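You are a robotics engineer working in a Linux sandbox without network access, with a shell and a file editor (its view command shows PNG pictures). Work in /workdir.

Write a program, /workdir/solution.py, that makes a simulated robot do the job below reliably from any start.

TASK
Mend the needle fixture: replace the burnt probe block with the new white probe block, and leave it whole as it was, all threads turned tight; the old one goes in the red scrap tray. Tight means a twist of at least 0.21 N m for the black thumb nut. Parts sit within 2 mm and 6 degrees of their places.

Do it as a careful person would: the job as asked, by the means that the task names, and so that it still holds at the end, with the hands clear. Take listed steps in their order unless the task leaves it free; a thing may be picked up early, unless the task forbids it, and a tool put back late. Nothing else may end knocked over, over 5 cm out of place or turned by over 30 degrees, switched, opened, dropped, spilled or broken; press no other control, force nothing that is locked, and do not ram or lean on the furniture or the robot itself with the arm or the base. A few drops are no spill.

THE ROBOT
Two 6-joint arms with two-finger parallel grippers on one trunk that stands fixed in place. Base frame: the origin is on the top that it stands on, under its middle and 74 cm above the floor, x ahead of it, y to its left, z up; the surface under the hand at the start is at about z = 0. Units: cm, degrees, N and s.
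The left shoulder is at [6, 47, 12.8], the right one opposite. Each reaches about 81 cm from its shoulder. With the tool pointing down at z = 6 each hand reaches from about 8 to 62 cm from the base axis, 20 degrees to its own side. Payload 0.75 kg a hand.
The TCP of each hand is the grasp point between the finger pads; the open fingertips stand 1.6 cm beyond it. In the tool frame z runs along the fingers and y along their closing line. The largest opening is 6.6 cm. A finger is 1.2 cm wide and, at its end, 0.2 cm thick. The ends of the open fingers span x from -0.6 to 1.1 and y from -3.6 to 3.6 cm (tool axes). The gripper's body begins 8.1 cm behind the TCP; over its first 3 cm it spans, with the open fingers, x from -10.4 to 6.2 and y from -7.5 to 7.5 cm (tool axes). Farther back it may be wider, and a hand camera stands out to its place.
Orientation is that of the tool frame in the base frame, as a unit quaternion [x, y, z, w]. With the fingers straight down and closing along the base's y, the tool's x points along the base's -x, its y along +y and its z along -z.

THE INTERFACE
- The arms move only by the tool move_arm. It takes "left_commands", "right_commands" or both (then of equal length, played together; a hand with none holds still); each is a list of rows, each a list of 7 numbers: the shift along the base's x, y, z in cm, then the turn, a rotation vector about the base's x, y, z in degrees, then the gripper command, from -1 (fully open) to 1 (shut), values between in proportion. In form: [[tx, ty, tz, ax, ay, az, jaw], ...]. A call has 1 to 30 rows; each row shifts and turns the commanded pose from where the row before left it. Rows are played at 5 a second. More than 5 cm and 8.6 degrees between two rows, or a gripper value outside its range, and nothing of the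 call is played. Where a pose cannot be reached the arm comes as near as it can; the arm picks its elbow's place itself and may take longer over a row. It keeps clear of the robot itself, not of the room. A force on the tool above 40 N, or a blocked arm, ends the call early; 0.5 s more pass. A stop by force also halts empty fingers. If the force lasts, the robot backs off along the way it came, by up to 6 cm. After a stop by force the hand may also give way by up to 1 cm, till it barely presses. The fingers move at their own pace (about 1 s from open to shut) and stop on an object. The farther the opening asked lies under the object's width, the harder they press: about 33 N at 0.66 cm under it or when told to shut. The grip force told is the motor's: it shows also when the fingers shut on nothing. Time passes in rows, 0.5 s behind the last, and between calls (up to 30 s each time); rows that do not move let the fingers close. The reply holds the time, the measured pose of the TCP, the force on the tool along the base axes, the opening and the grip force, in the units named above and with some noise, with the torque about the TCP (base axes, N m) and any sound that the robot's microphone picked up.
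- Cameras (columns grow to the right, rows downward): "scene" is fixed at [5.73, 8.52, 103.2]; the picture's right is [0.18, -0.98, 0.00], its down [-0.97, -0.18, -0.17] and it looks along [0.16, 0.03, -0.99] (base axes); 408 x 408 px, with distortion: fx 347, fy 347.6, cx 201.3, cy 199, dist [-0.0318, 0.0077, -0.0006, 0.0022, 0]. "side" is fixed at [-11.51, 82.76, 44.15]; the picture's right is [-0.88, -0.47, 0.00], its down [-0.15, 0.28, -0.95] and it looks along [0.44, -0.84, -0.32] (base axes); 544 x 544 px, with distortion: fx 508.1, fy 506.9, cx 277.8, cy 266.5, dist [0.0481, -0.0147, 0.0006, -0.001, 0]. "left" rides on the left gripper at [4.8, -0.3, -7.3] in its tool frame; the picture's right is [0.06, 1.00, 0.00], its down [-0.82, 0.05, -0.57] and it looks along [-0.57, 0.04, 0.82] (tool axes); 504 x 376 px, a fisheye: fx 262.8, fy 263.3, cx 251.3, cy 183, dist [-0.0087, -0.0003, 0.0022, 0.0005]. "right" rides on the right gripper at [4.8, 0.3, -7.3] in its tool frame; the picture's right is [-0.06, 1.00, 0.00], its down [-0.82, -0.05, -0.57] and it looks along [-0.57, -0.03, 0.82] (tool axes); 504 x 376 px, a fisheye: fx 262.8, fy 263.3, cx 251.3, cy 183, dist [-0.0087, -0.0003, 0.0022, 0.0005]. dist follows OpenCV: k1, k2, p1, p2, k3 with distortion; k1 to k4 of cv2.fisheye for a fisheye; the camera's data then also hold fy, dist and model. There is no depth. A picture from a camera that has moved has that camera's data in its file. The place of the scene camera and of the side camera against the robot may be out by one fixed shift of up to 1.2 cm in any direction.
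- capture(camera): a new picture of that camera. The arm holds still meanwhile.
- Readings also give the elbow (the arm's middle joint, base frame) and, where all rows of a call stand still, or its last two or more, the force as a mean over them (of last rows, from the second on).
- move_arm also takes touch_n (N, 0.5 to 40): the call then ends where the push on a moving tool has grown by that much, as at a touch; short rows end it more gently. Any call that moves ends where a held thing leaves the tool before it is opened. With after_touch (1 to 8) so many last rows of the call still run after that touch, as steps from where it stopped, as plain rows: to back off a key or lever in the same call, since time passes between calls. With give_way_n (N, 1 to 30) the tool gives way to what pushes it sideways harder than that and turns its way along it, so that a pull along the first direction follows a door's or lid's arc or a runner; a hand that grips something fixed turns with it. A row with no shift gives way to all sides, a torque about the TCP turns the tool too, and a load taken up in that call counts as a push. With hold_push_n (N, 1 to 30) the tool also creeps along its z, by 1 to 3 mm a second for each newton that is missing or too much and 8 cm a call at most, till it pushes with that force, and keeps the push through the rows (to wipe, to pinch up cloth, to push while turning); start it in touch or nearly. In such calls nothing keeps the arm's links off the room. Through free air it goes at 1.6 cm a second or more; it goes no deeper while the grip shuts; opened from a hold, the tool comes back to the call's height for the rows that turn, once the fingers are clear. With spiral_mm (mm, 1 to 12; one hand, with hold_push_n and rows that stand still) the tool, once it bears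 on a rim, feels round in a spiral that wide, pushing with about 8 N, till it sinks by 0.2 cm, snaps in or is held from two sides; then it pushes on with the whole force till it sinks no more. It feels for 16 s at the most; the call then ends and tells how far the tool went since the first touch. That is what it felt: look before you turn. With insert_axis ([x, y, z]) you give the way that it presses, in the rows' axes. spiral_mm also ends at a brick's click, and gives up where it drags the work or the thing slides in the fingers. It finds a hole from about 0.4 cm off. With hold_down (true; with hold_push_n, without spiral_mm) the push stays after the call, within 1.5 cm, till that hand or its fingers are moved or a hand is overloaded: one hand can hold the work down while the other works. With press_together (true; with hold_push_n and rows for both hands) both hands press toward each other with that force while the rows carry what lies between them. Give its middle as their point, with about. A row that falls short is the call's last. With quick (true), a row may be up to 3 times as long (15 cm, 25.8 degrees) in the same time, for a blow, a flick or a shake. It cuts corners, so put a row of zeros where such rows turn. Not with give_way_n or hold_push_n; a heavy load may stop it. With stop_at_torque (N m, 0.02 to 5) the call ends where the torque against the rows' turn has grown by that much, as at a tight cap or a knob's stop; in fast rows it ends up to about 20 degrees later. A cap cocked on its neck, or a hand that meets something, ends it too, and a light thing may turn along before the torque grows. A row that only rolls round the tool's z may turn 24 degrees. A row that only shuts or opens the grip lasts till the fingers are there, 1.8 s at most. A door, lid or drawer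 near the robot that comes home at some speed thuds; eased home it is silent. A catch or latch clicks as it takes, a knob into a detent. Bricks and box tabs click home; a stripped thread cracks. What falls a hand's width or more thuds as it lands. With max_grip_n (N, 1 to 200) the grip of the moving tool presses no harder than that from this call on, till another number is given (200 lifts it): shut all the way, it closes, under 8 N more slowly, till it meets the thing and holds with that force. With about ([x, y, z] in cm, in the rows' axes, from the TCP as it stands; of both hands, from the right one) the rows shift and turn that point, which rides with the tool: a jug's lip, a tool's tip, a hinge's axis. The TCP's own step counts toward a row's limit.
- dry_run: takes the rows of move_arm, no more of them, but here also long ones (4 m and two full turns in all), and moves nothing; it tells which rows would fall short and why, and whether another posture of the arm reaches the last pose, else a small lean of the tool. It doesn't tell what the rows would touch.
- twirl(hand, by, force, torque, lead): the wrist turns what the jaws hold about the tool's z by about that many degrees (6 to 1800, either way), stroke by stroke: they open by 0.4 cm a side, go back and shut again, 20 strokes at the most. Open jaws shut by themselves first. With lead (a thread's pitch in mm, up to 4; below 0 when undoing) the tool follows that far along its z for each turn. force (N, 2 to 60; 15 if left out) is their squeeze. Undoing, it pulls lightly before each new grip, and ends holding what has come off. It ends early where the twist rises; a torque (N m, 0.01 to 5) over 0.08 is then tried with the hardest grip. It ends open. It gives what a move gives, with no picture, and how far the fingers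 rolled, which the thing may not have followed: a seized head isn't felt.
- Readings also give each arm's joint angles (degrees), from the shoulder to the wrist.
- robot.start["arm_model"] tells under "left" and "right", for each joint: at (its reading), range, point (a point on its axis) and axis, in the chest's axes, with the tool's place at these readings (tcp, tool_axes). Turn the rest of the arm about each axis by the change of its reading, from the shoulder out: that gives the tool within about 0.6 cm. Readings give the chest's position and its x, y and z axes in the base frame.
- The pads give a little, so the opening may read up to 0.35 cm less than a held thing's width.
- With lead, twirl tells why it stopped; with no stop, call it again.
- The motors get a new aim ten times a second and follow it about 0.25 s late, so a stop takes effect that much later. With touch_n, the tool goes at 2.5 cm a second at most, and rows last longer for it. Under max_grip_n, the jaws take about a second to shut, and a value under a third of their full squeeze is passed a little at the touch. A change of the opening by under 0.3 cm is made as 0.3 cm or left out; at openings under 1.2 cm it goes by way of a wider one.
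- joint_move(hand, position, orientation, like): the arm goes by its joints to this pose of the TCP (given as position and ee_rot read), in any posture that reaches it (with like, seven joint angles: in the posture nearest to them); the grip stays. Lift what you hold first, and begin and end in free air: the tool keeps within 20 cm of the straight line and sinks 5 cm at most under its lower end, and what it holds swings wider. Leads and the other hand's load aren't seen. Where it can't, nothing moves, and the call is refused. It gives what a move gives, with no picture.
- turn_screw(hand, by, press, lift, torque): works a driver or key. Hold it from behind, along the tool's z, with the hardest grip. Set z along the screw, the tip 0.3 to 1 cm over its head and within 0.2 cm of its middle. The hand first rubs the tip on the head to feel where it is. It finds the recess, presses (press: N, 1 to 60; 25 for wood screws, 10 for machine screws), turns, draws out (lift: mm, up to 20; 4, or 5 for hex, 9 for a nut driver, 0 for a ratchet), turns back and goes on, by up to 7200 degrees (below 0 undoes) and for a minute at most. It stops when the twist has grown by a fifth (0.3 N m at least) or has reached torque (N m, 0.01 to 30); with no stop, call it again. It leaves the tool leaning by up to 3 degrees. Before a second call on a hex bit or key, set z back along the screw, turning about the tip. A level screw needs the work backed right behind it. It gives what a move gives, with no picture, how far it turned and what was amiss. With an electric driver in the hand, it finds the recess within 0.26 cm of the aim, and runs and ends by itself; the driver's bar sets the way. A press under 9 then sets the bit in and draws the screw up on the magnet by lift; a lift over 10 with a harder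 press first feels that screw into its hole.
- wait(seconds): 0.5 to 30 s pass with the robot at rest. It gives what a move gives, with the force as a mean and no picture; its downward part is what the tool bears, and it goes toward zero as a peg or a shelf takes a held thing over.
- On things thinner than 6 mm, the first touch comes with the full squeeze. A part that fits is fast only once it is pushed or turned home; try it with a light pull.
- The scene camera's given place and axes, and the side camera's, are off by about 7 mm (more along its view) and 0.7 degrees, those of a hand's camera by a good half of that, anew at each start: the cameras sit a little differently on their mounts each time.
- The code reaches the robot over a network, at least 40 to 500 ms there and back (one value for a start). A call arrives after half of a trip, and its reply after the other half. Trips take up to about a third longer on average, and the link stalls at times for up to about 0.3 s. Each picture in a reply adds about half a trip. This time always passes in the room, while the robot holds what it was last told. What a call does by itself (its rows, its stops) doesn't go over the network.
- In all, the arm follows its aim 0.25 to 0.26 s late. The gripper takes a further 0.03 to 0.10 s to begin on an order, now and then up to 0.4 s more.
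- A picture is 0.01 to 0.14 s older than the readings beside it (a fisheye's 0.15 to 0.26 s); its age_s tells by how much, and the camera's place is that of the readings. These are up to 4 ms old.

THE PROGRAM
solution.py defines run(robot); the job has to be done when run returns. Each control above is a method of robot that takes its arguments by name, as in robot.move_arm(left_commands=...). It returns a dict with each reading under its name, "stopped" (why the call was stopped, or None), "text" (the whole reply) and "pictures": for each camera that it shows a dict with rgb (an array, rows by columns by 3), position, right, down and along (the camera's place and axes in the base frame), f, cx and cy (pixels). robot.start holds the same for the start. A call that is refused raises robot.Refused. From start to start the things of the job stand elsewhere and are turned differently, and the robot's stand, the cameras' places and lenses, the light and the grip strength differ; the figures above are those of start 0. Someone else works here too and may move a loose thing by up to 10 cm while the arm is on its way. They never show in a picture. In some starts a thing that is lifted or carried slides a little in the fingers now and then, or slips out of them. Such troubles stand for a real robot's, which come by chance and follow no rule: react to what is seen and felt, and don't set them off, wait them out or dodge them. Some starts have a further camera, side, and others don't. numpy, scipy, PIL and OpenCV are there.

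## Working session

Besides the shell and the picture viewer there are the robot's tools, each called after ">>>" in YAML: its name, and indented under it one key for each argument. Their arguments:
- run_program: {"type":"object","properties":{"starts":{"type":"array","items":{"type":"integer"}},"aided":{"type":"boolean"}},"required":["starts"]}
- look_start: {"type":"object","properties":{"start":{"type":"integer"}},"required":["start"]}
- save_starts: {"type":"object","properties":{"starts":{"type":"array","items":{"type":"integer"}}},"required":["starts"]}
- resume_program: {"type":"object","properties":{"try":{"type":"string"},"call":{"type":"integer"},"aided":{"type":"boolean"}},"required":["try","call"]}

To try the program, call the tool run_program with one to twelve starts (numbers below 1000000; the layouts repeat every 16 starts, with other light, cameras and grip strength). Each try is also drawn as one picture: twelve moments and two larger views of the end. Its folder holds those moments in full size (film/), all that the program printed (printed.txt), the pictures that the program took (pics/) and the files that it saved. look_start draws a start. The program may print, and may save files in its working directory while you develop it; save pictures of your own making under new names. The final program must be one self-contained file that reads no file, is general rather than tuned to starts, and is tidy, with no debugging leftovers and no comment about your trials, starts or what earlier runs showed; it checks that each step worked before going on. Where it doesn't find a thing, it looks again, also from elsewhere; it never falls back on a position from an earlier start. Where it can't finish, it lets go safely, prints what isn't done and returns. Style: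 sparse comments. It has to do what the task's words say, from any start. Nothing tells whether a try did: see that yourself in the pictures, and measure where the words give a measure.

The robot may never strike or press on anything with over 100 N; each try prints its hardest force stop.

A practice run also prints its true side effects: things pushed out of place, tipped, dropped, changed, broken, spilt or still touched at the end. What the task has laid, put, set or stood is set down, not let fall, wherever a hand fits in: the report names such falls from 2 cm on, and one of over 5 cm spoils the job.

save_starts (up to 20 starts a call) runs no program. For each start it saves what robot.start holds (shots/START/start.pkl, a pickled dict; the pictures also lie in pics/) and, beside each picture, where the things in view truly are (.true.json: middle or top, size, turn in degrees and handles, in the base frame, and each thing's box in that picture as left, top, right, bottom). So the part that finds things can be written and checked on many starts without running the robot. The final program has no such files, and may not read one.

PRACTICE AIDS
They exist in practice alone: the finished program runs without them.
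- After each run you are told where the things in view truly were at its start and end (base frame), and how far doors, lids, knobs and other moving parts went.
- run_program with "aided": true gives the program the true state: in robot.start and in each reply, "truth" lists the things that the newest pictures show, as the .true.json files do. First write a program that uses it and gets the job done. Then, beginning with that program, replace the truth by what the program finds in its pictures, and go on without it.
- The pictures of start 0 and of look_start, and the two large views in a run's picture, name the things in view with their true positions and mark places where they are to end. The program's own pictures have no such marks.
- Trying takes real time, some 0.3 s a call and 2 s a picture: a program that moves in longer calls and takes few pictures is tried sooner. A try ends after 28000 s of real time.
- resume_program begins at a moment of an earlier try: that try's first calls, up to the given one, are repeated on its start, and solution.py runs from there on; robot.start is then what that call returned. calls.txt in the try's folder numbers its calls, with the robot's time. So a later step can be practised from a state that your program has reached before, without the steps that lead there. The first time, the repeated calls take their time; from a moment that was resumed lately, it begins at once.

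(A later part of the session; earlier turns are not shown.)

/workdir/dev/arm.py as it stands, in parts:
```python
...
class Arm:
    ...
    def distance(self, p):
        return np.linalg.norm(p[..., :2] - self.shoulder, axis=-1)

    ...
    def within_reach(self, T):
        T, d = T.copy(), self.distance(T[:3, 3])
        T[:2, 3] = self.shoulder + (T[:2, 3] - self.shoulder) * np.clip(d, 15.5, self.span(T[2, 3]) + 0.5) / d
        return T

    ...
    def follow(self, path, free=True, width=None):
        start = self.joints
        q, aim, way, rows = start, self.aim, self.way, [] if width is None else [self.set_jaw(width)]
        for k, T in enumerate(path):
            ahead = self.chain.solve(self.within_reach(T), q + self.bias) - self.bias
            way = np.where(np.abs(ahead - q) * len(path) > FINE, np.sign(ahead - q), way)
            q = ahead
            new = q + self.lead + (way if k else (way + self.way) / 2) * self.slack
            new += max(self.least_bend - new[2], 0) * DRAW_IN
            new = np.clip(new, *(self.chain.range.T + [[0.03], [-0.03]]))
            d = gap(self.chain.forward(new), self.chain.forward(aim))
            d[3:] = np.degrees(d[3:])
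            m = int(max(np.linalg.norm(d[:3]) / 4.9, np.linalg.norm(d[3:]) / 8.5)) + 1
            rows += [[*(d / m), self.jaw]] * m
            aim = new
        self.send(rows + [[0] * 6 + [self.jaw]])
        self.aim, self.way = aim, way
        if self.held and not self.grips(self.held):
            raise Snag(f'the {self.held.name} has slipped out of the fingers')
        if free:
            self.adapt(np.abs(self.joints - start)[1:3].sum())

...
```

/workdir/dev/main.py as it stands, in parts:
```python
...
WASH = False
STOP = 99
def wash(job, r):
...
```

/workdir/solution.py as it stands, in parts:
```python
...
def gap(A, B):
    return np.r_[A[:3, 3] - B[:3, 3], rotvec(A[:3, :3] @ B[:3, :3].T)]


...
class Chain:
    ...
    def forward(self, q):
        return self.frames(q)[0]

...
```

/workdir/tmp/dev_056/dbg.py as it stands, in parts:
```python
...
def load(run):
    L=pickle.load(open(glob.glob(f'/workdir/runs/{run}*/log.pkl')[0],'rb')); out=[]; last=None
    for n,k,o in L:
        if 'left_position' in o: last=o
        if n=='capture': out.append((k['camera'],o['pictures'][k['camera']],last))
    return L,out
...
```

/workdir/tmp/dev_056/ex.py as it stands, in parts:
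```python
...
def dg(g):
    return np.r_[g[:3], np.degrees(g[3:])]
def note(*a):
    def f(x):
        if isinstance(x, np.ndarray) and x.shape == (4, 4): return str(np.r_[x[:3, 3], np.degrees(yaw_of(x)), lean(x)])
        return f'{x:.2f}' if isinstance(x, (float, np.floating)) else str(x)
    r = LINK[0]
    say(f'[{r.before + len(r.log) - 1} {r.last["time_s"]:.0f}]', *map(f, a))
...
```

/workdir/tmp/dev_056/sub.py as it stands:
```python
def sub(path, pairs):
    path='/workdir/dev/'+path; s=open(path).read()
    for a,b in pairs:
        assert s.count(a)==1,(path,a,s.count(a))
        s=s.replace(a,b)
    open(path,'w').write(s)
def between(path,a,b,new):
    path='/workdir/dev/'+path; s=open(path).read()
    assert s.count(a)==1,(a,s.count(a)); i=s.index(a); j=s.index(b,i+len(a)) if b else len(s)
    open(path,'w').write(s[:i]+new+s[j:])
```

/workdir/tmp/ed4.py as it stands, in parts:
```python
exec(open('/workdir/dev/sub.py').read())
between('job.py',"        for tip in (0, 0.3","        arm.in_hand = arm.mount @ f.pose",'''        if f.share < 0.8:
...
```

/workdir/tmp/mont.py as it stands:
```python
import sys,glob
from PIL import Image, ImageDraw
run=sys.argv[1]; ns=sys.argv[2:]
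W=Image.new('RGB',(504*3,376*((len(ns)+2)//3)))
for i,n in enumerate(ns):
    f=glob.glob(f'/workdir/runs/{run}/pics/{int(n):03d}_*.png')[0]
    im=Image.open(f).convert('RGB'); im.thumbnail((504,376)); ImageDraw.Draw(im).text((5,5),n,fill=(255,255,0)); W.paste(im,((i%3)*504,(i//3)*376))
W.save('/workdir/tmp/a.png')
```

>>> run_program:
  starts: [327,328,329,330,331,332,333,334,335,336,337,338]

```text
start 327: the program ran to its end; ended at 750 s after 426 calls; force stops 0; side effects: none; picture: runs/062_start327/film.png
truly, at the start (base frame, cm): needle fixture middle [36.6, 2.5, 3.5], turned -85.0 degrees; blue probe block middle [35.8, 7.4, 3.9], turned -85.0 degrees; white probe block middle [26.5, -13.2, 2.1], turned 135.0 degrees; yellow probe block middle [36.7, -2.5, 3.9], turned -85.0 degrees; green guide plate middle [36.3, 2.5, 4.3], turned -85.0 degrees; black thumb nut middle [35.4, 11.2, 6.4], turned -85.0 degrees; black thumb nut middle [37.1, -6.3, 6.4], turned -85.0 degrees; burnt probe block middle [36.3, 2.5, 3.9], turned -85.0 degrees; red scrap tray top [14.3, 0.5, 0.4], turned -13.0 degrees; red scrap tray middle [14.3, 0.5, 1.4], turned -13.0 degrees; fixture leaflet middle [60.1, -8.8, 13.3], turned -89.0 degrees
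truly, at the end (base frame, cm): needle fixture middle [36.3, 2.5, 3.5], turned -84.0 degrees; blue probe block middle [35.5, 7.4, 3.9], turned -84.0 degrees; white probe block middle [36.0, 2.5, 3.9], turned 96.0 degrees; yellow probe block middle [36.5, -2.5, 3.9], turned -84.0 degrees; green guide plate middle [36.1, 2.5, 4.3], turned -84.0 degrees; black thumb nut middle [35.1, 11.2, 6.4], turned 99.0 degrees; black thumb nut middle [36.9, -6.3, 6.4], turned 41.0 degrees; burnt probe block middle [15.4, 0.6, 2.5], turned -13.0 degrees; red scrap tray top [14.3, 0.5, 0.4], turned -13.0 degrees; needle bin middle [63.5, 52.0, 3.0], turned -90.0 degrees
nut tightened to 0.40 N m as read
nut tightened to 0.47 N m as read
The fixture is mended.

start 328: the program ran to its end; ended at 686 s after 407 calls; force stops 0; side effects: none; picture: runs/062_start328/film.png
truly, at the start (base frame, cm): needle fixture middle [35.8, 15.1, 3.5], turned -102.0 degrees; blue probe block middle [36.5, 20.1, 3.9], turned -102.0 degrees; white probe block middle [20.4, -5.5, 2.1], turned -49.0 degrees; yellow probe block middle [34.3, 10.3, 3.9], turned -102.0 degrees; green guide plate middle [35.4, 15.2, 4.3], turned -102.0 degrees; black thumb nut middle [37.3, 23.8, 6.4], turned -102.0 degrees; black thumb nut middle [33.5, 6.6, 6.4], turned -102.0 degrees; burnt probe block middle [35.4, 15.2, 3.9], turned -102.0 degrees; red scrap tray top [15.8, 8.2, 0.4], turned 94.0 degrees; red scrap tray middle [15.8, 8.2, 1.4], turned 94.0 degrees; fixture leaflet middle [56.9, 6.4, 13.3], turned -85.0 degrees
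truly, at the end (base frame, cm): needle fixture middle [35.5, 15.2, 3.5], turned -103.0 degrees; blue probe block middle [36.2, 20.2, 3.9], turned -103.0 degrees; white probe block middle [35.1, 15.4, 3.9], turned -103.0 degrees; yellow probe block middle [34.0, 10.4, 3.9], turned -103.0 degrees; green guide plate middle [35.2, 15.3, 4.3], turned -103.0 degrees; black thumb nut middle [37.1, 23.9, 6.4], turned 85.0 degrees; black thumb nut middle [33.2, 6.7, 6.4], turned -116.0 degrees; burnt probe block middle [15.9, 8.0, 2.5], turned -85.0 degrees; red scrap tray top [15.8, 8.2, 0.4], turned 94.0 degrees; red scrap tray middle [15.8, 8.2, 1.4], turned 94.0 degrees; needle bin middle [63.5, 57.0, 3.0], turned -90.0 degrees
nut tightened to 0.45 N m as read
nut tightened to 0.38 N m as read
The fixture is mended.

start 329: the program ran to its end; ended at 742 s after 438 calls; force stops 0; side effects: none; picture: runs/062_start329/film.png
truly, at the start (base frame, cm): needle fixture middle [27.1, 15.4, 3.5], turned -56.0 degrees; blue probe block middle [24.0, 19.4, 3.9], turned -56.0 degrees; white probe block middle [27.7, -7.4, 2.1], turned -104.0 degrees; yellow probe block middle [29.6, 11.1, 3.9], turned -56.0 degrees; green guide plate middle [26.8, 15.2, 4.3], turned -56.0 degrees; black thumb nut middle [21.9, 22.5, 6.4], turned -56.0 degrees; black thumb nut middle [31.8, 7.9, 6.4], turned -56.0 degrees; burnt probe block middle [26.8, 15.2, 3.9], turned -56.0 degrees; red scrap tray top [15.5, -12.6, 0.4], turned -141.0 degrees; fixture leaflet middle [51.7, 8.4, 13.3], turned -94.0 degrees; red scrap tray middle [15.5, -12.6, 1.4], turned -141.0 degrees
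truly, at the end (base frame, cm): needle fixture middle [27.1, 15.4, 3.5], turned -56.0 degrees; blue probe block middle [24.0, 19.4, 3.9], turned -56.0 degrees; white probe block middle [26.8, 15.3, 3.9], turned -56.0 degrees; yellow probe block middle [29.6, 11.1, 3.9], turned -56.0 degrees; green guide plate middle [26.8, 15.2, 4.3], turned -56.0 degrees; black thumb nut middle [21.8, 22.5, 6.4], turned 172.0 degrees; black thumb nut middle [31.7, 8.0, 6.4], turned 31.0 degrees; burnt probe block middle [15.5, -12.6, 2.5], turned -141.0 degrees; red scrap tray top [15.5, -12.6, 0.4], turned -141.0 degrees; needle bin middle [58.5, 57.0, 3.0], turned -90.0 degrees; red scrap tray middle [15.5, -12.6, 1.4], turned -141.0 degrees; fixture leaflet middle [51.7, 8.4, 13.3], turned -94.0 degrees
nut tightened to 0.37 N m as read
nut tightened to 0.39 N m as read
The fixture is mended.

start 330: the program ran to its end; ended at 786 s after 470 calls; force stops 0; side effects: none; picture: runs/062_start330/film.png
truly, at the start (base frame, cm): needle fixture middle [35.7, 10.3, 3.5], turned -92.0 degrees; blue probe block middle [35.6, 15.3, 3.9], turned -92.0 degrees; white probe block middle [11.8, -27.7, 2.1], turned -170.0 degrees; yellow probe block middle [35.2, 5.3, 3.9], turned -92.0 degrees; green guide plate middle [35.4, 10.3, 4.3], turned -92.0 degrees; black thumb nut middle [35.8, 19.1, 6.4], turned -92.0 degrees; black thumb nut middle [35.0, 1.5, 6.4], turned -92.0 degrees; burnt probe block middle [35.4, 10.3, 3.9], turned -92.0 degrees; red scrap tray top [26.7, -16.2, 0.4], turned -9.0 degrees; red scrap tray middle [26.7, -16.2, 1.4], turned -9.0 degrees; fixture leaflet middle [55.0, 4.6, 13.3], turned -85.0 degrees
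truly, at the end (base frame, cm): needle fixture middle [35.6, 10.2, 3.5], turned -93.0 degrees; blue probe block middle [35.5, 15.3, 3.9], turned -93.0 degrees; white probe block middle [35.2, 10.3, 3.9], turned 87.0 degrees; yellow probe block middle [35.0, 5.3, 3.9], turned -93.0 degrees; green guide plate middle [35.3, 10.2, 4.3], turned -93.0 degrees; black thumb nut middle [35.7, 19.1, 6.4], turned 76.0 degrees; black thumb nut middle [34.8, 1.5, 6.4], turned -101.0 degrees; burnt probe block middle [26.5, -16.6, 2.5], turned -99.0 degrees; red scrap tray top [26.7, -16.2, 0.4], turned -9.0 degrees; red scrap tray middle [26.7, -16.2, 1.4], turned -9.0 degrees; needle bin middle [63.5, 47.0, 3.0], turned -90.0 degrees
nut tightened to 0.45 N m as read
nut tightened to 0.44 N m as read
The fixture is mended.

start 331: the program ran to its end; ended at 742 s after 449 calls; force stops 0; side effects: none; picture: runs/062_start331/film.png
truly, at the start (base frame, cm): needle fixture middle [33.7, 22.3, 3.5], turned -120.0 degrees; blue probe block middle [35.9, 26.8, 3.9], turned -120.0 degrees; white probe block middle [23.5, -8.8, 2.1], turned -4.0 degrees; yellow probe block middle [30.9, 18.2, 3.9], turned -120.0 degrees; green guide plate middle [33.4, 22.5, 4.3], turned -120.0 degrees; black thumb nut middle [37.9, 30.1, 6.4], turned -120.0 degrees; black thumb nut middle [29.0, 14.9, 6.4], turned -120.0 degrees; burnt probe block middle [33.4, 22.5, 3.9], turned -120.0 degrees; red scrap tray top [31.3, 1.0, 0.4], turned -10.0 degrees; red scrap tray middle [31.3, 1.0, 1.4], turned -10.0 degrees; fixture leaflet middle [59.5, 3.6, 13.3], turned -84.0 degrees; needle bin middle [63.5, 57.0, 3.0], turned -90.0 degrees
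truly, at the end (base frame, cm): needle fixture middle [33.5, 22.5, 3.5], turned -122.0 degrees; blue probe block middle [35.8, 27.0, 3.9], turned -122.0 degrees; white probe block middle [33.2, 22.8, 3.9], turned 58.0 degrees; yellow probe block middle [30.6, 18.5, 3.9], turned -122.0 degrees; green guide plate middle [33.2, 22.8, 4.3], turned -122.0 degrees; black thumb nut middle [37.8, 30.2, 6.4], turned -172.0 degrees; black thumb nut middle [28.6, 15.2, 6.4], turned -30.0 degrees; burnt probe block middle [31.3, 1.3, 2.5], turned -100.0 degrees; red scrap tray top [31.3, 1.0, 0.4], turned -10.0 degrees; needle bin middle [63.5, 57.0, 3.0], turned -90.0 degrees; red scrap tray middle [31.3, 1.0, 1.4], turned -10.0 degrees
nut tightened to 0.40 N m as read
nut tightened to 0.42 N m as read
The fixture is mended.

start 332: the program ran to its end; ended at 723 s after 406 calls; force stops 0; side effects: none; picture: runs/062_start332/film.png
truly, at the start (base frame, cm): needle fixture middle [38.0, 10.9, 3.5], turned -80.0 degrees; blue probe block middle [36.8, 15.7, 3.9], turned -80.0 degrees; white probe block middle [25.2, -6.4, 2.1], turned 119.0 degrees; yellow probe block middle [38.5, 5.9, 3.9], turned -80.0 degrees; green guide plate middle [37.7, 10.8, 4.3], turned -80.0 degrees; black thumb nut middle [36.2, 19.5, 6.4], turned -80.0 degrees; black thumb nut middle [39.2, 2.1, 6.4], turned -80.0 degrees; burnt probe block middle [37.7, 10.8, 3.9], turned -80.0 degrees; red scrap tray top [19.5, 12.5, 0.4], turned 60.0 degrees; red scrap tray middle [19.5, 12.5, 1.4], turned 60.0 degrees; fixture leaflet middle [60.1, -2.8, 13.3], turned -85.0 degrees
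truly, at the end (base frame, cm): needle fixture middle [37.8, 10.8, 3.5], turned -81.0 degrees; blue probe block middle [36.7, 15.7, 3.9], turned -81.0 degrees; white probe block middle [37.5, 10.8, 3.9], turned 99.0 degrees; yellow probe block middle [38.2, 5.8, 3.9], turned -81.0 degrees; green guide plate middle [37.4, 10.8, 4.3], turned -81.0 degrees; black thumb nut middle [36.1, 19.5, 6.4], turned 78.0 degrees; black thumb nut middle [38.8, 2.1, 6.4], turned -101.0 degrees; burnt probe block middle [19.4, 12.6, 2.5], turned -121.0 degrees; red scrap tray top [19.5, 12.4, 0.4], turned 60.0 degrees; red scrap tray middle [19.5, 12.4, 1.4], turned 60.0 degrees; needle bin middle [63.5, 57.0, 3.0], turned -90.0 degrees
nut tightened to 0.43 N m as read
nut tightened to 0.41 N m as read
The fixture is mended.

start 333: the program ran to its end; ended at 834 s after 465 calls; force stops 0; side effects: none; picture: runs/062_start333/film.png
truly, at the start (base frame, cm): needle fixture middle [28.4, 8.3, 3.5], turned -135.0 degrees; blue probe block middle [31.7, 12.1, 3.9], turned -135.0 degrees; white probe block middle [17.3, -24.1, 2.1], turned -89.0 degrees; yellow probe block middle [24.5, 5.1, 3.9], turned -135.0 degrees; green guide plate middle [28.1, 8.6, 4.3], turned -135.0 degrees; black thumb nut middle [34.4, 14.8, 6.4], turned -135.0 degrees; black thumb nut middle [21.8, 2.4, 6.4], turned -135.0 degrees; burnt probe block middle [28.1, 8.6, 3.9], turned -135.0 degrees; red scrap tray top [34.5, -15.7, 0.4], turned 95.0 degrees; red scrap tray middle [34.5, -15.7, 1.4], turned 95.0 degrees; fixture leaflet middle [53.7, -0.3, 13.3], turned -93.0 degrees; needle bin middle [58.5, 47.0, 3.0], turned -90.0 degrees
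truly, at the end (base frame, cm): needle fixture middle [28.2, 8.6, 3.5], turned -135.0 degrees; blue probe block middle [31.5, 12.4, 3.9], turned -135.0 degrees; white probe block middle [27.9, 8.9, 3.9], turned -135.0 degrees; yellow probe block middle [24.4, 5.3, 3.9], turned -135.0 degrees; green guide plate middle [28.0, 8.8, 4.3], turned -135.0 degrees; black thumb nut middle [34.2, 15.0, 6.4], turned 78.0 degrees; black thumb nut middle [21.7, 2.6, 6.4], turned -89.0 degrees; burnt probe block middle [34.4, -15.5, 2.5], turned -84.0 degrees; red scrap tray top [34.5, -15.7, 0.4], turned 95.0 degrees; red scrap tray middle [34.5, -15.7, 1.4], turned 95.0 degrees; needle bin middle [58.5, 47.0, 3.0], turned -90.0 degrees
nut tightened to 0.42 N m as read
nut tightened to 0.40 N m as read
The fixture is mended.

start 334: the program ran to its end; ended at 829 s after 481 calls; force stops 0; side effects: none; picture: runs/062_start334/film.png
truly, at the start (base frame, cm): needle fixture middle [28.9, 15.3, 3.5], turned -131.0 degrees; blue probe block middle [31.9, 19.3, 3.9], turned -131.0 degrees; white probe block middle [26.5, -18.7, 2.1], turned -132.0 degrees; yellow probe block middle [25.4, 11.7, 3.9], turned -131.0 degrees; green guide plate middle [28.7, 15.5, 4.3], turned -131.0 degrees; black thumb nut middle [34.4, 22.2, 6.4], turned -131.0 degrees; black thumb nut middle [22.9, 8.8, 6.4], turned -131.0 degrees; burnt probe block middle [28.7, 15.5, 3.9], turned -131.0 degrees; red scrap tray top [10.3, -16.3, 0.4], turned 69.0 degrees; fixture leaflet middle [53.6, 4.3, 13.3], turned -84.0 degrees; red scrap tray middle [10.3, -16.3, 1.4], turned 69.0 degrees
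truly, at the end (base frame, cm): needle fixture middle [28.6, 15.7, 3.5], turned -129.0 degrees; blue probe block middle [31.4, 19.8, 3.9], turned -129.0 degrees; white probe block middle [28.3, 16.0, 3.9], turned -129.0 degrees; yellow probe block middle [25.2, 12.0, 3.9], turned -129.0 degrees; green guide plate middle [28.3, 15.8, 4.3], turned -129.0 degrees; black thumb nut middle [33.8, 22.8, 6.4], turned -175.0 degrees; black thumb nut middle [22.8, 9.0, 6.4], turned 31.0 degrees; burnt probe block middle [10.1, -16.4, 2.5], turned 159.0 degrees; red scrap tray top [10.3, -16.3, 0.4], turned 69.0 degrees; red scrap tray middle [10.3, -16.3, 1.4], turned 69.0 degrees; needle bin middle [58.5, 57.0, 3.0], turned -90.0 degrees
nut tightened to 0.39 N m as read
nut tightened to 0.45 N m as read
The fixture is mended.

start 335: the program ran to its end; ended at 688 s after 391 calls; force stops 0; side effects: none; picture: runs/062_start335/film.png
truly, at the start (base frame, cm): needle fixture middle [34.4, -3.0, 3.5], turned -94.0 degrees; blue probe block middle [34.3, 2.0, 3.9], turned -94.0 degrees; white probe block middle [4.7, -11.4, 2.1], turned -160.0 degrees; yellow probe block middle [33.7, -8.0, 3.9], turned -94.0 degrees; green guide plate middle [34.0, -3.0, 4.3], turned -94.0 degrees; black thumb nut middle [34.6, 5.8, 6.4], turned -94.0 degrees; black thumb nut middle [33.5, -11.8, 6.4], turned -94.0 degrees; burnt probe block middle [34.0, -3.0, 3.9], turned -94.0 degrees; red scrap tray top [17.9, -6.1, 0.4], turned -121.0 degrees; fixture leaflet middle [60.7, -2.9, 13.3], turned -89.0 degrees; red scrap tray middle [17.9, -6.1, 1.4], turned -121.0 degrees
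truly, at the end (base frame, cm): needle fixture middle [34.1, -3.0, 3.5], turned -94.0 degrees; blue probe block middle [34.1, 2.0, 3.9], turned -94.0 degrees; white probe block middle [33.8, -3.0, 3.9], turned -94.0 degrees; yellow probe block middle [33.4, -8.0, 3.9], turned -94.0 degrees; green guide plate middle [33.8, -3.0, 4.3], turned -94.0 degrees; black thumb nut middle [34.3, 5.8, 6.4], turned 44.0 degrees; black thumb nut middle [33.2, -11.8, 6.4], turned 42.0 degrees; burnt probe block middle [17.6, -6.3, 2.5], turned -122.0 degrees; red scrap tray top [17.9, -6.1, 0.4], turned -121.0 degrees; needle bin middle [63.5, 42.0, 3.0], turned -90.0 degrees; red scrap tray middle [17.9, -6.1, 1.4], turned -121.0 degrees
nut tightened to 0.37 N m as read
nut tightened to 0.37 N m as read
The fixture is mended.

start 336: the program ran to its end; ended at 801 s after 430 calls; force stops 0; side effects: none; picture: runs/062_start336/film.png
truly, at the start (base frame, cm): needle fixture middle [28.0, 20.5, 3.5], turned -90.0 degrees; blue probe block middle [27.7, 25.5, 3.9], turned -90.0 degrees; white probe block middle [20.7, 0.4, 2.1], turned -17.0 degrees; yellow probe block middle [27.7, 15.5, 3.9], turned -90.0 degrees; green guide plate middle [27.7, 20.5, 4.3], turned -90.0 degrees; black thumb nut middle [27.7, 29.3, 6.4], turned -90.0 degrees; black thumb nut middle [27.7, 11.7, 6.4], turned -90.0 degrees; burnt probe block middle [27.7, 20.5, 3.9], turned -90.0 degrees; red scrap tray top [21.9, -22.4, 0.4], turned -136.0 degrees; red scrap tray middle [21.9, -22.4, 1.4], turned -136.0 degrees; fixture leaflet middle [51.0, 3.0, 13.3], turned -94.0 degrees
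truly, at the end (base frame, cm): needle fixture middle [27.6, 20.5, 3.5], turned -88.0 degrees; blue probe block middle [27.1, 25.5, 3.9], turned -88.0 degrees; white probe block middle [27.3, 20.5, 3.9], turned -88.0 degrees; yellow probe block middle [27.4, 15.5, 3.9], turned -88.0 degrees; green guide plate middle [27.3, 20.5, 4.3], turned -88.0 degrees; black thumb nut middle [27.0, 29.3, 6.4], turned -174.0 degrees; black thumb nut middle [27.6, 11.7, 6.4], turned -102.0 degrees; burnt probe block middle [21.9, -22.6, 2.5], turned -136.0 degrees; red scrap tray top [21.9, -22.4, 0.4], turned -136.0 degrees; red scrap tray middle [21.9, -22.4, 1.4], turned -136.0 degrees; needle bin middle [58.5, 57.0, 3.0], turned -90.0 degrees
nut tightened to 0.42 N m as read
nut tightened to 0.40 N m as read
The fixture is mended.

start 337: the program ran to its end; ended at 956 s after 498 calls; force stops 0; side effects: none; picture: runs/062_start337/film.png
truly, at the start (base frame, cm): needle fixture middle [35.0, 8.2, 3.5], turned -101.0 degrees; blue probe block middle [35.5, 13.2, 3.9], turned -101.0 degrees; white probe block middle [13.5, -23.6, 2.1], turned -180.0 degrees; yellow probe block middle [33.7, 3.4, 3.9], turned -101.0 degrees; green guide plate middle [34.6, 8.3, 4.3], turned -101.0 degrees; black thumb nut middle [36.2, 16.9, 6.4], turned -101.0 degrees; black thumb nut middle [33.0, -0.4, 6.4], turned -101.0 degrees; burnt probe block middle [34.6, 8.3, 3.9], turned -101.0 degrees; red scrap tray top [17.7, -8.1, 0.4], turned -162.0 degrees; red scrap tray middle [17.7, -8.1, 1.4], turned -162.0 degrees; fixture leaflet middle [59.4, -4.6, 13.3], turned -90.0 degrees
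truly, at the end (base frame, cm): needle fixture middle [35.0, 8.2, 3.5], turned -101.0 degrees; blue probe block middle [35.5, 13.2, 3.9], turned -101.0 degrees; white probe block middle [16.0, 6.3, 2.5], turned 180.0 degrees; yellow probe block middle [33.7, 3.4, 3.9], turned -101.0 degrees; green guide plate middle [19.9, 23.2, 1.3], turned -100.0 degrees; black thumb nut middle [30.9, 29.1, 0.8], turned -86.0 degrees; black thumb nut middle [10.0, -20.2, 0.8], turned -75.0 degrees; burnt probe block middle [15.4, 1.9, 2.5], turned -89.0 degrees; red scrap tray top [16.8, 3.1, 0.4], turned 180.0 degrees; needle bin middle [63.5, 52.0, 3.0], turned -90.0 degrees; red scrap tray middle [16.8, 3.1, 1.4], turned 180.0 degrees
the white block is not where it was
the white block is not to be seen
the white block is not to be seen
the white block is not to be seen
the white block is not to be seen
the white block is not to be seen
Not done: fit the white block, put the plate back, tighten a nut, tighten a nut

start 338: the program ran to its end; ended at 671 s after 419 calls; force stops 0; side effects: none; picture: runs/062_start338/film.png
truly, at the start (base frame, cm): needle fixture middle [31.6, 3.8, 3.5], turned -90.0 degrees; blue probe block middle [31.3, 8.8, 3.9], turned -90.0 degrees; white probe block middle [24.2, -23.4, 2.1], turned 140.0 degrees; yellow probe block middle [31.3, -1.2, 3.9], turned -90.0 degrees; green guide plate middle [31.3, 3.8, 4.3], turned -90.0 degrees; black thumb nut middle [31.3, 12.6, 6.4], turned -90.0 degrees; black thumb nut middle [31.3, -5.0, 6.4], turned -90.0 degrees; burnt probe block middle [31.3, 3.8, 3.9], turned -90.0 degrees; red scrap tray top [13.7, -6.3, 0.4], turned -112.0 degrees; fixture leaflet middle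 [55.7, -12.8, 13.3], turned -106.0 degrees; red scrap tray middle [13.7, -6.3, 1.4], turned -112.0 degrees
truly, at the end (base frame, cm): needle fixture middle [31.3, 3.8, 3.5], turned -90.0 degrees; blue probe block middle [30.9, 8.8, 3.9], turned -90.0 degrees; white probe block middle [30.9, 3.8, 3.9], turned 89.0 degrees; yellow probe block middle [30.9, -1.2, 3.9], turned -90.0 degrees; green guide plate middle [30.9, 3.7, 4.3], turned -90.0 degrees; black thumb nut middle [31.0, 12.6, 6.4], turned 101.0 degrees; black thumb nut middle [30.8, -5.0, 6.4], turned 35.0 degrees; burnt probe block middle [13.5, -6.4, 2.5], turned -22.0 degrees; red scrap tray top [13.7, -6.3, 0.4], turned -112.0 degrees; needle bin middle [63.5, 42.0, 3.0], turned -90.0 degrees; fixture leaflet middle [55.7, -12.8, 13.3], turned -106.0 degrees; red scrap tray middle [13.7, -6.3, 1.4], turned -112.0 degrees
nut tightened to 0.39 N m as read
nut tightened to 0.40 N m as read
The fixture is mended.
```

View /workdir/runs/062_start337/film.png

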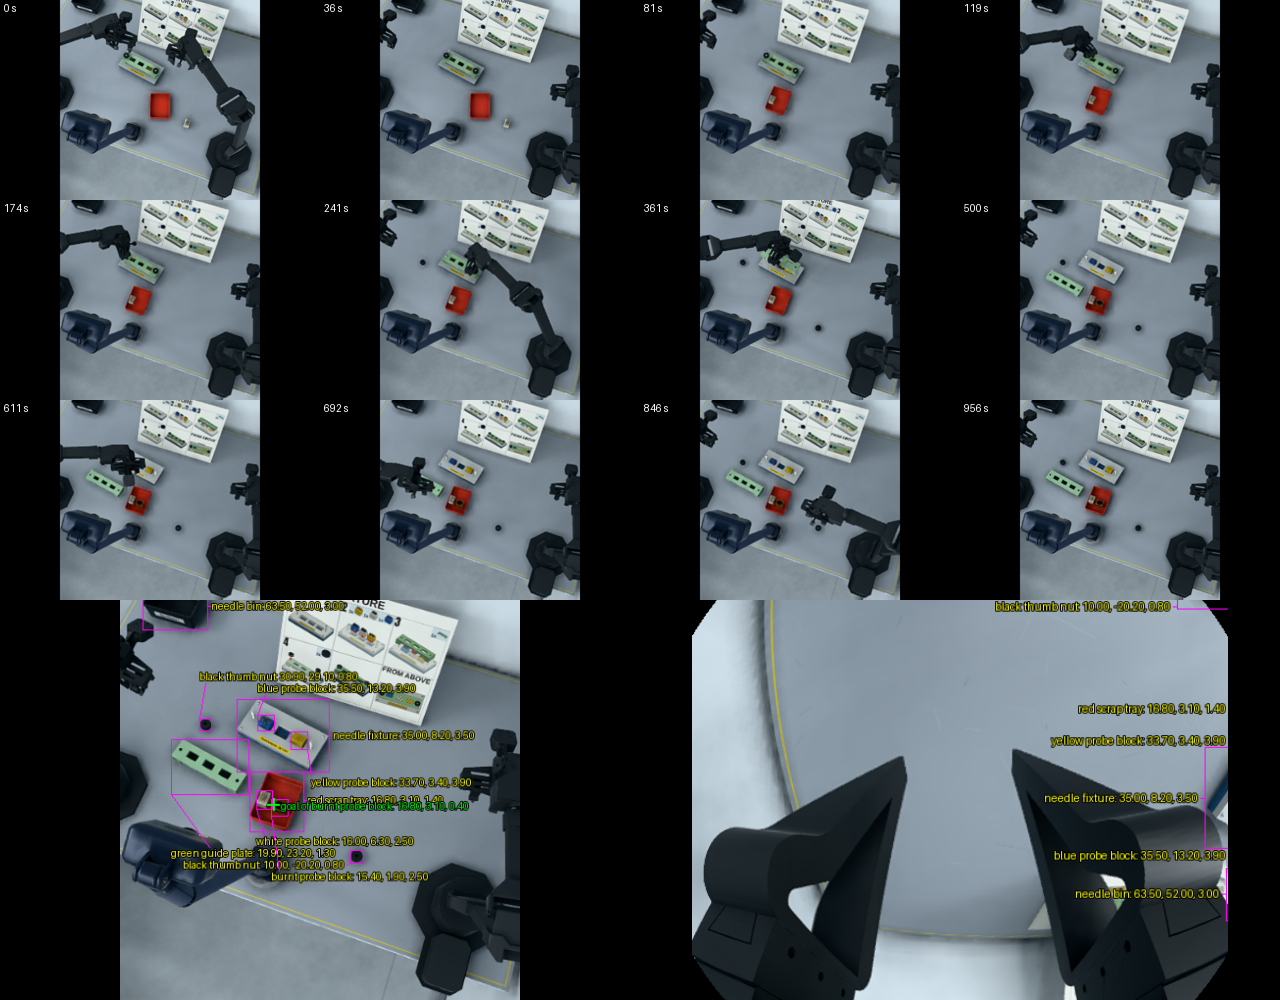

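```bash
cd /workdir; ls runs/062_start337/pics | grep png | head -24 | tr '\n' ' '
```

```text
000_left.png 000_right.png 000_scene.png 000_side.png 004_scene.png 007_right.png 009_right.png 013_left.png 016_left.png 018_scene.png 020_right.png 024_right.png 029_right.png 031_right.png 035_right.png 036_scene.png 038_right.png 053_right.png 059_left.png 061_left.png 062_left.png 070_left.png 078_left.png 086_left.png 
```

```bash
cd /workdir && python3 tmp/mont.py 062_start337 018 029 035 036 038 053; sed -n 22,48p runs/062_start337/calls.txt | tr '\n' '|'
```

```text
22 50.2 s move_arm|23 50.4 s capture|24 52.2 s move_arm|25 52.4 s capture|26 54.0 s move_arm|27 55.5 s move_arm|28 55.8 s capture|29 56.1 s capture|30 60.0 s move_arm|31 60.2 s capture|32 61.8 s move_arm|33 63.3 s move_arm|34 64.8 s move_arm|35 66.1 s move_arm|36 67.3 s move_arm|37 68.7 s move_arm|38 69.9 s move_arm|39 71.3 s move_arm|40 72.8 s move_arm|41 74.3 s move_arm|42 75.8 s move_arm|43 76.0 s capture|44 81.3 s move_arm|45 82.8 s move_arm|46 89.2 s move_arm|47 89.4 s capture|48 91.1 s move_arm|
```

View /workdir/tmp/a.png

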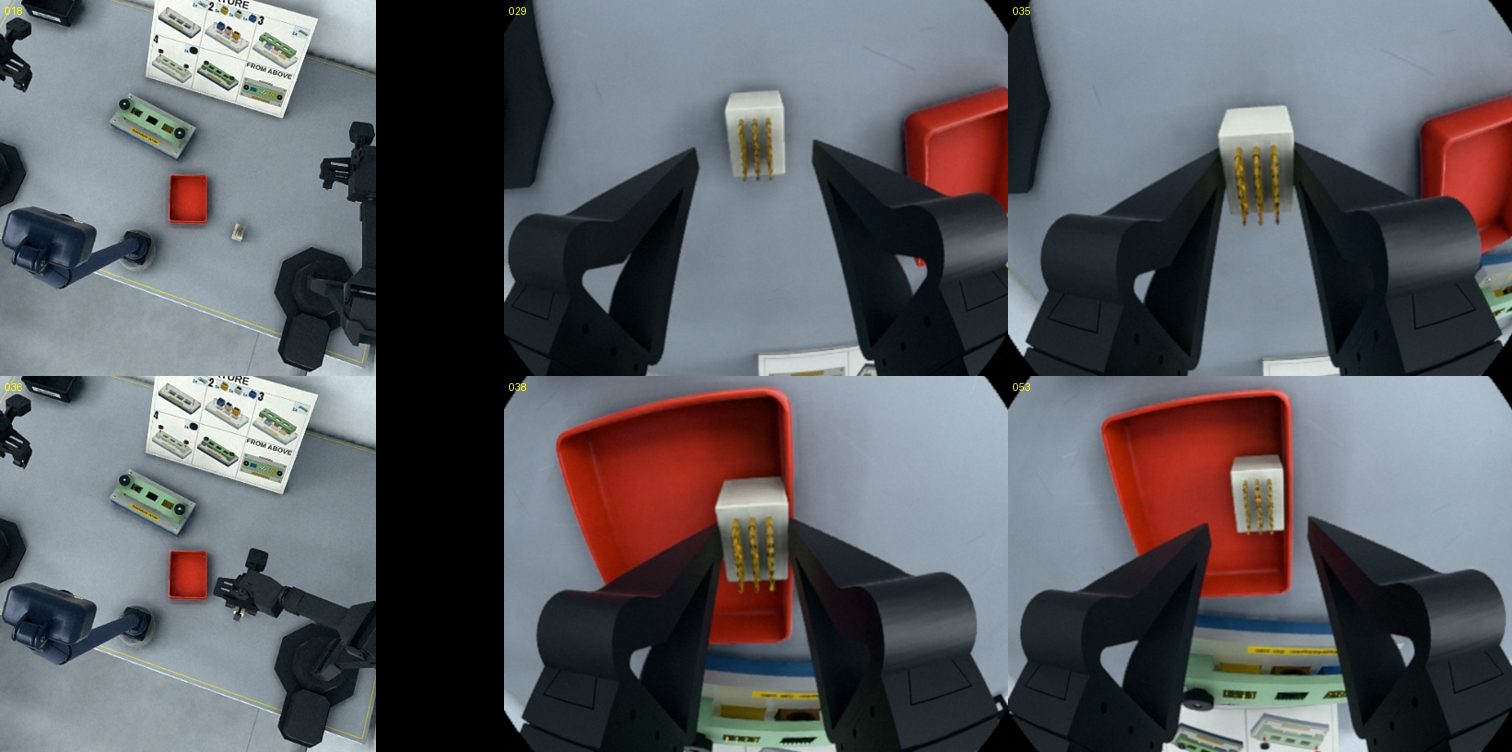

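```bash
cd /workdir && cat dev/ex.py; python3 - <<'E'
exec(open('/workdir/dev/sub.py').read())
sub('arm.py',[('''        self.aim, self.way = aim, way
        if self.held and''','''        self.aim, self.way = aim, way
        note('followed', self.hand, len(path), round(self.distance(self.chain.forward(start)[:3, 3])), round(self.distance(path[-1][:3, 3])), dg(gap(self.pose, self.within_reach(path[-1]))))
        if self.held and''')])
E
./mk.sh && sed -i 's/^STOP = 99/STOP = 2/' solution.py
```

```text
np.set_printoptions(precision=2, suppress=True, linewidth=200)
LINK = [None]
NOTES = []
def say(*a):
    NOTES.append(' '.join(map(str, a)))
def dg(g):
    return np.r_[g[:3], np.degrees(g[3:])]
def note(*a):
    def f(x):
        if isinstance(x, np.ndarray) and x.shape == (4, 4): return str(np.r_[x[:3, 3], np.degrees(yaw_of(x)), lean(x)])
        return f'{x:.2f}' if isinstance(x, (float, np.floating)) else str(x)
    r = LINK[0]
    say(f'[{r.before + len(r.log) - 1} {r.last["time_s"]:.0f}]', *map(f, a))
def truth(a, names=('black thumb nut', 'green guide plate', 'burnt probe block', 'white probe block', 'needle fixture')):
    if 'truth' not in a.link.start: return
    o = a.link.capture(camera=a.hand)
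    say('      truth', ' '.join(f"{t['name'][:5]}{t['centre']}{t['yaw']:.0f}/{t['tilt']}" for t in o.get('truth', []) if t['name'] in names and 'centre' in t))
def MARK(job, name):
    pass
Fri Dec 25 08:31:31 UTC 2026
```

>>> run_program:
  starts: [337]
  aided: true

```text
start 337: the program ran to its end; ended at 82 s after 42 calls; force stops 0; side effects: none; picture: runs/063_start337/film.png
truly, at the start (base frame, cm): needle fixture middle [35.0, 8.2, 3.5], turned -101.0 degrees; blue probe block middle [35.5, 13.2, 3.9], turned -101.0 degrees; white probe block middle [13.5, -23.6, 2.1], turned -180.0 degrees; yellow probe block middle [33.7, 3.4, 3.9], turned -101.0 degrees; green guide plate middle [34.6, 8.3, 4.3], turned -101.0 degrees; black thumb nut middle [36.2, 16.9, 6.4], turned -101.0 degrees; black thumb nut middle [33.0, -0.4, 6.4], turned -101.0 degrees; burnt probe block middle [34.6, 8.3, 3.9], turned -101.0 degrees; red scrap tray top [17.7, -8.1, 0.4], turned -162.0 degrees; red scrap tray middle [17.7, -8.1, 1.4], turned -162.0 degrees; fixture leaflet middle [59.4, -4.6, 13.3], turned -90.0 degrees
truly, at the end (base frame, cm): needle fixture middle [35.0, 8.2, 3.5], turned -101.0 degrees; blue probe block middle [35.5, 13.2, 3.9], turned -101.0 degrees; white probe block middle [15.8, 6.1, 2.1], turned -180.0 degrees; yellow probe block middle [33.7, 3.4, 3.9], turned -101.0 degrees; green guide plate middle [34.6, 8.3, 4.3], turned -101.0 degrees; black thumb nut middle [36.2, 16.9, 6.4], turned -101.0 degrees; black thumb nut middle [33.0, -0.4, 6.4], turned -101.0 degrees; burnt probe block middle [34.6, 8.3, 3.9], turned -101.0 degrees; red scrap tray top [17.7, -8.1, 0.4], turned -162.0 degrees; needle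 bin middle [63.5, 52.0, 3.0], turned -90.0 degrees; red scrap tray middle [17.7, -8.1, 1.4], turned -162.0 degrees
ALL DONE [15.9  6.3] [17.7 -7.4] [34.7  8.3]
```

```bash
cd /workdir && cut -c1-170 runs/063_start337/notes.txt | tail -42
```

```text
[10 31] learn [ 0.42  0.42  0.05 -1.6   1.59  0.02]
[10 31] see 487 0.96 [  34.63    8.08    0.01 -102.6     0.05] [0.01 0.01 0.02]
[11 34] followed left 4 45 38 [ 0.1  -0.09  0.14  0.02 -0.07 -0.36]
[12 34] learn [ 0.21  0.18 -0.03 -0.07  0.09 -0.  ]
[12 34] see 371 0.95 [  34.5     8.02    0.01 -101.27    0.05] [0.01 0.02 0.02]
[12 34] survey [  34.7     8.32    0.   -100.65    0.  ] [17.7  -7.43  0.   18.    0.  ] [-1.3   1.07  0.  ]
MARK 1 call 12
[12 34] ===== find the white block
[13 38] followed left 11 38 22 [ 0.02  0.09  0.34 -0.05 -1.04 -0.24]
[15 42] followed right 14 22 28 [-0.13 -0.03 -0.5  -0.67  0.35 -0.52]
[16 42] small white block 110 1.00 [ 13.47 -23.49  -0.05  -0.18   0.46]
[18 47] followed right 11 28 28 [ 0.08 -0.04  0.2   0.05 -0.34 -0.23]
[19 47] small white block 114 0.99 [ 13.45 -23.39  -0.17  -0.38   0.48]
[20 50] followed right 4 28 25 [-0.25 -0.08  0.16  0.45 -0.16  0.33]
[21 51] followed right 2 25 25 [-0.1  -0.24 -0.14 -0.23  0.07  0.09]
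[22 52] followed right 2 25 25 [-0.03  0.02 -0.04 -0.12 -0.04 -0.02]
[23 52] small white block 115 1.00 [ 13.42 -23.43  -0.06  -0.01   0.49]
[24 54] followed right 3 25 25 [ 0.03 -0.08  0.11  0.08 -0.15 -0.19]
[25 54] small white block 114 0.99 [ 13.43 -23.43  -0.15   0.21   1.54]
[27 57] followed right 3 25 25 [ 0.05 -0.09 -0.08 -0.2   0.19  0.1 ]
[28 57] held 63 0.88 [ 0.    0.    0.13 -0.   -0.    0.03]
[29 57] spot white block 2.97 [16.    6.    0.   -0.13  0.  ]
[30 62] followed right 13 25 54 [ 0.25 -0.19 -1.24 -0.9   0.24 -0.06]
[31 62] held 69 0.89 [-0.03  0.01  0.25 -0.   -0.    0.05]
[32 64] followed right 3 54 54 [-0.02  0.2   0.18  0.24  0.11 -0.  ]
[32 64] sink 0 0.39 [-0.02  0.2   0.57  0.24  0.11 -0.  ] [0.9 1.4 0. ]
[33 65] followed right 3 54 54 [-0.04  0.25  0.05  0.13  0.1  -0.02]
[33 65] sink 0 -0.25 [-0.04  0.25 -0.2   0.13  0.1  -0.02] [0.5 1.5 3.3]
[35 68] followed right 2 54 54 [-0.08  0.11 -0.18 -0.12 -0.11 -0.08]
[35 68] lift [-0.08  0.11  0.62 -0.12 -0.11 -0.08] [-0.6 -2.3 -1.8]
[36 70] followed right 3 54 54 [-0.12  0.04 -0.52 -0.46  0.02  0.06]
[36 70] lift [-0.12  0.04  1.08 -0.46  0.02  0.06] [ 0.5  3.6 -2.7]
[37 71] followed right 3 54 54 [-0.03 -0.01 -0.33 -0.57  0.02  0.1 ]
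[37 71] lift [-0.03 -0.01  2.07 -0.57  0.02  0.1 ] [-0.4 -0.2 -2.1]
[38 73] followed right 3 54 54 [ 0.06  0.13 -0.06 -0.11  0.14  0.02]
[38 73] lift [ 0.06  0.13  3.14 -0.11  0.14  0.02] [ 0.3 -1.1 -2.5]
[39 74] followed right 2 54 54 [0.01 0.18 0.17 0.58 0.03 0.16]
[39 74] lift [0.01 0.18 4.17 0.58 0.03 0.16] [ 1.4  6.4 -0.3]
[40 74] small white block 115 1.00 [15.91  6.26  0.   -0.19  0.42]
MARK 2 call 40
[41 76] followed right 5 54 54 [ 0.01 -0.08 -0.01  0.02 -0.08  0.35]
[42 82] followed right 21 54 22 [-0.07 -0.22  1.04  0.53 -1.87 -0.05]
```

```bash
cd /workdir && cat > tmp/slip9.py <<'E'
import pickle,glob,os
import numpy as np
for f in sorted(glob.glob('/workdir/runs/*/printed.txt')):
    t=open(f).read()
    if 'left the tool' not in t and 'slipped out' not in t: continue
    d=os.path.dirname(f)
    if not os.path.exists(d+'/log.pkl'): print(d[14:],'final build', 'mended' in t); continue
    if 'test slip' in t or 'DROPPED' in (open(d+'/notes.txt').read() if os.path.exists(d+'/notes.txt') else ''): continue
    L=pickle.load(open(d+'/log.pkl','rb')); prev=None
    for i,(n,k,o) in enumerate(L):
        if n=='move_arm':
            if o['stopped'] and 'left the tool' in o['stopped']:
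                h='left' if 'left_commands' in k else 'right'
                rows=np.array(k[h+'_commands'])
                print(d[14:],i,h,'from',np.round(prev[h+'_position'],1),'to',np.round(o[h+'_position'],1),'w',prev[h+'_width'],len(rows),o['stopped'][:18],'DONE' in t and 'NOT DONE' not in t)
            prev=o
E
python3 tmp/slip9.py 2>&1 | tail -50
```

```text
012_start2 95 right from [31.3 -4.6  7.6] to [32.4 -6.1  7.4] w 4.19 15 stopped in row 7 ( False
012_start2 113 right from [32.7 -4.8  7.3] to [28.7 -1.3  7.4] w 4.46 15 stopped in row 7 ( False
020_start5 208 left from [33.5  0.9 10.6] to [33.6  0.9 12.1] w 5.36 4 stopped in row 4 ( False
022_start60 222 left from [ 3.8 22.3  3.4] to [ 4.  22.4  5.4] w 5.35 4 stopped in row 4 ( True
022_start64 316 left from [27.3 29.3  7.6] to [27.  29.8  7.6] w 4.08 30 stopped in row 18  False
022_start66 241 left from [18.2 24.4  2.9] to [18.3 24.4  5.4] w 5.34 4 stopped in row 4 ( True
022_start67 147 left from [30.9 15.   8.4] to [31.9 16.4  8.4] w 4.0 17 stopped in row 6 ( False
022_start70 162 left from [22.3 14.3  8. ] to [22.4 14.2  9.2] w 5.36 4 stopped in row 4 ( True
023_start64 245 left from [ 4.2 19.9  4.7] to [19.6 20.5 10.2] w 5.35 8 stopped in row 7 ( True
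025_start87 163 right from [ 25.6 -16.2   6. ] to [ 25.4 -16.3   3.5] w 2.83 3 stopped in row 3 ( True
031_start131 91 left from [25.4 28.2  5.6] to [25.4 28.3  3.4] w 2.82 3 stopped in row 3 ( False
033_start131 267 left from [14.4 17.1  2.9] to [14.3 17.1  5. ] w 5.35 4 stopped in row 4 ( True
034_start149 276 left from [19.1 15.6  4.3] to [23.1  7.8  7.4] w 5.34 8 stopped in row 5 ( True
037_start162 178 left from [31.8  4.1  6.6] to [31.9  4.1  8. ] w 5.35 4 stopped in row 4 ( False
045_start215 final build False
047_start217 95 left from [11.7 19.8  6.8] to [ 6.4 18.9  4.9] w 2.83 17 stopped in row 15  True
052_start256 final build True
052_start257 final build True
061_start314 final build True
```

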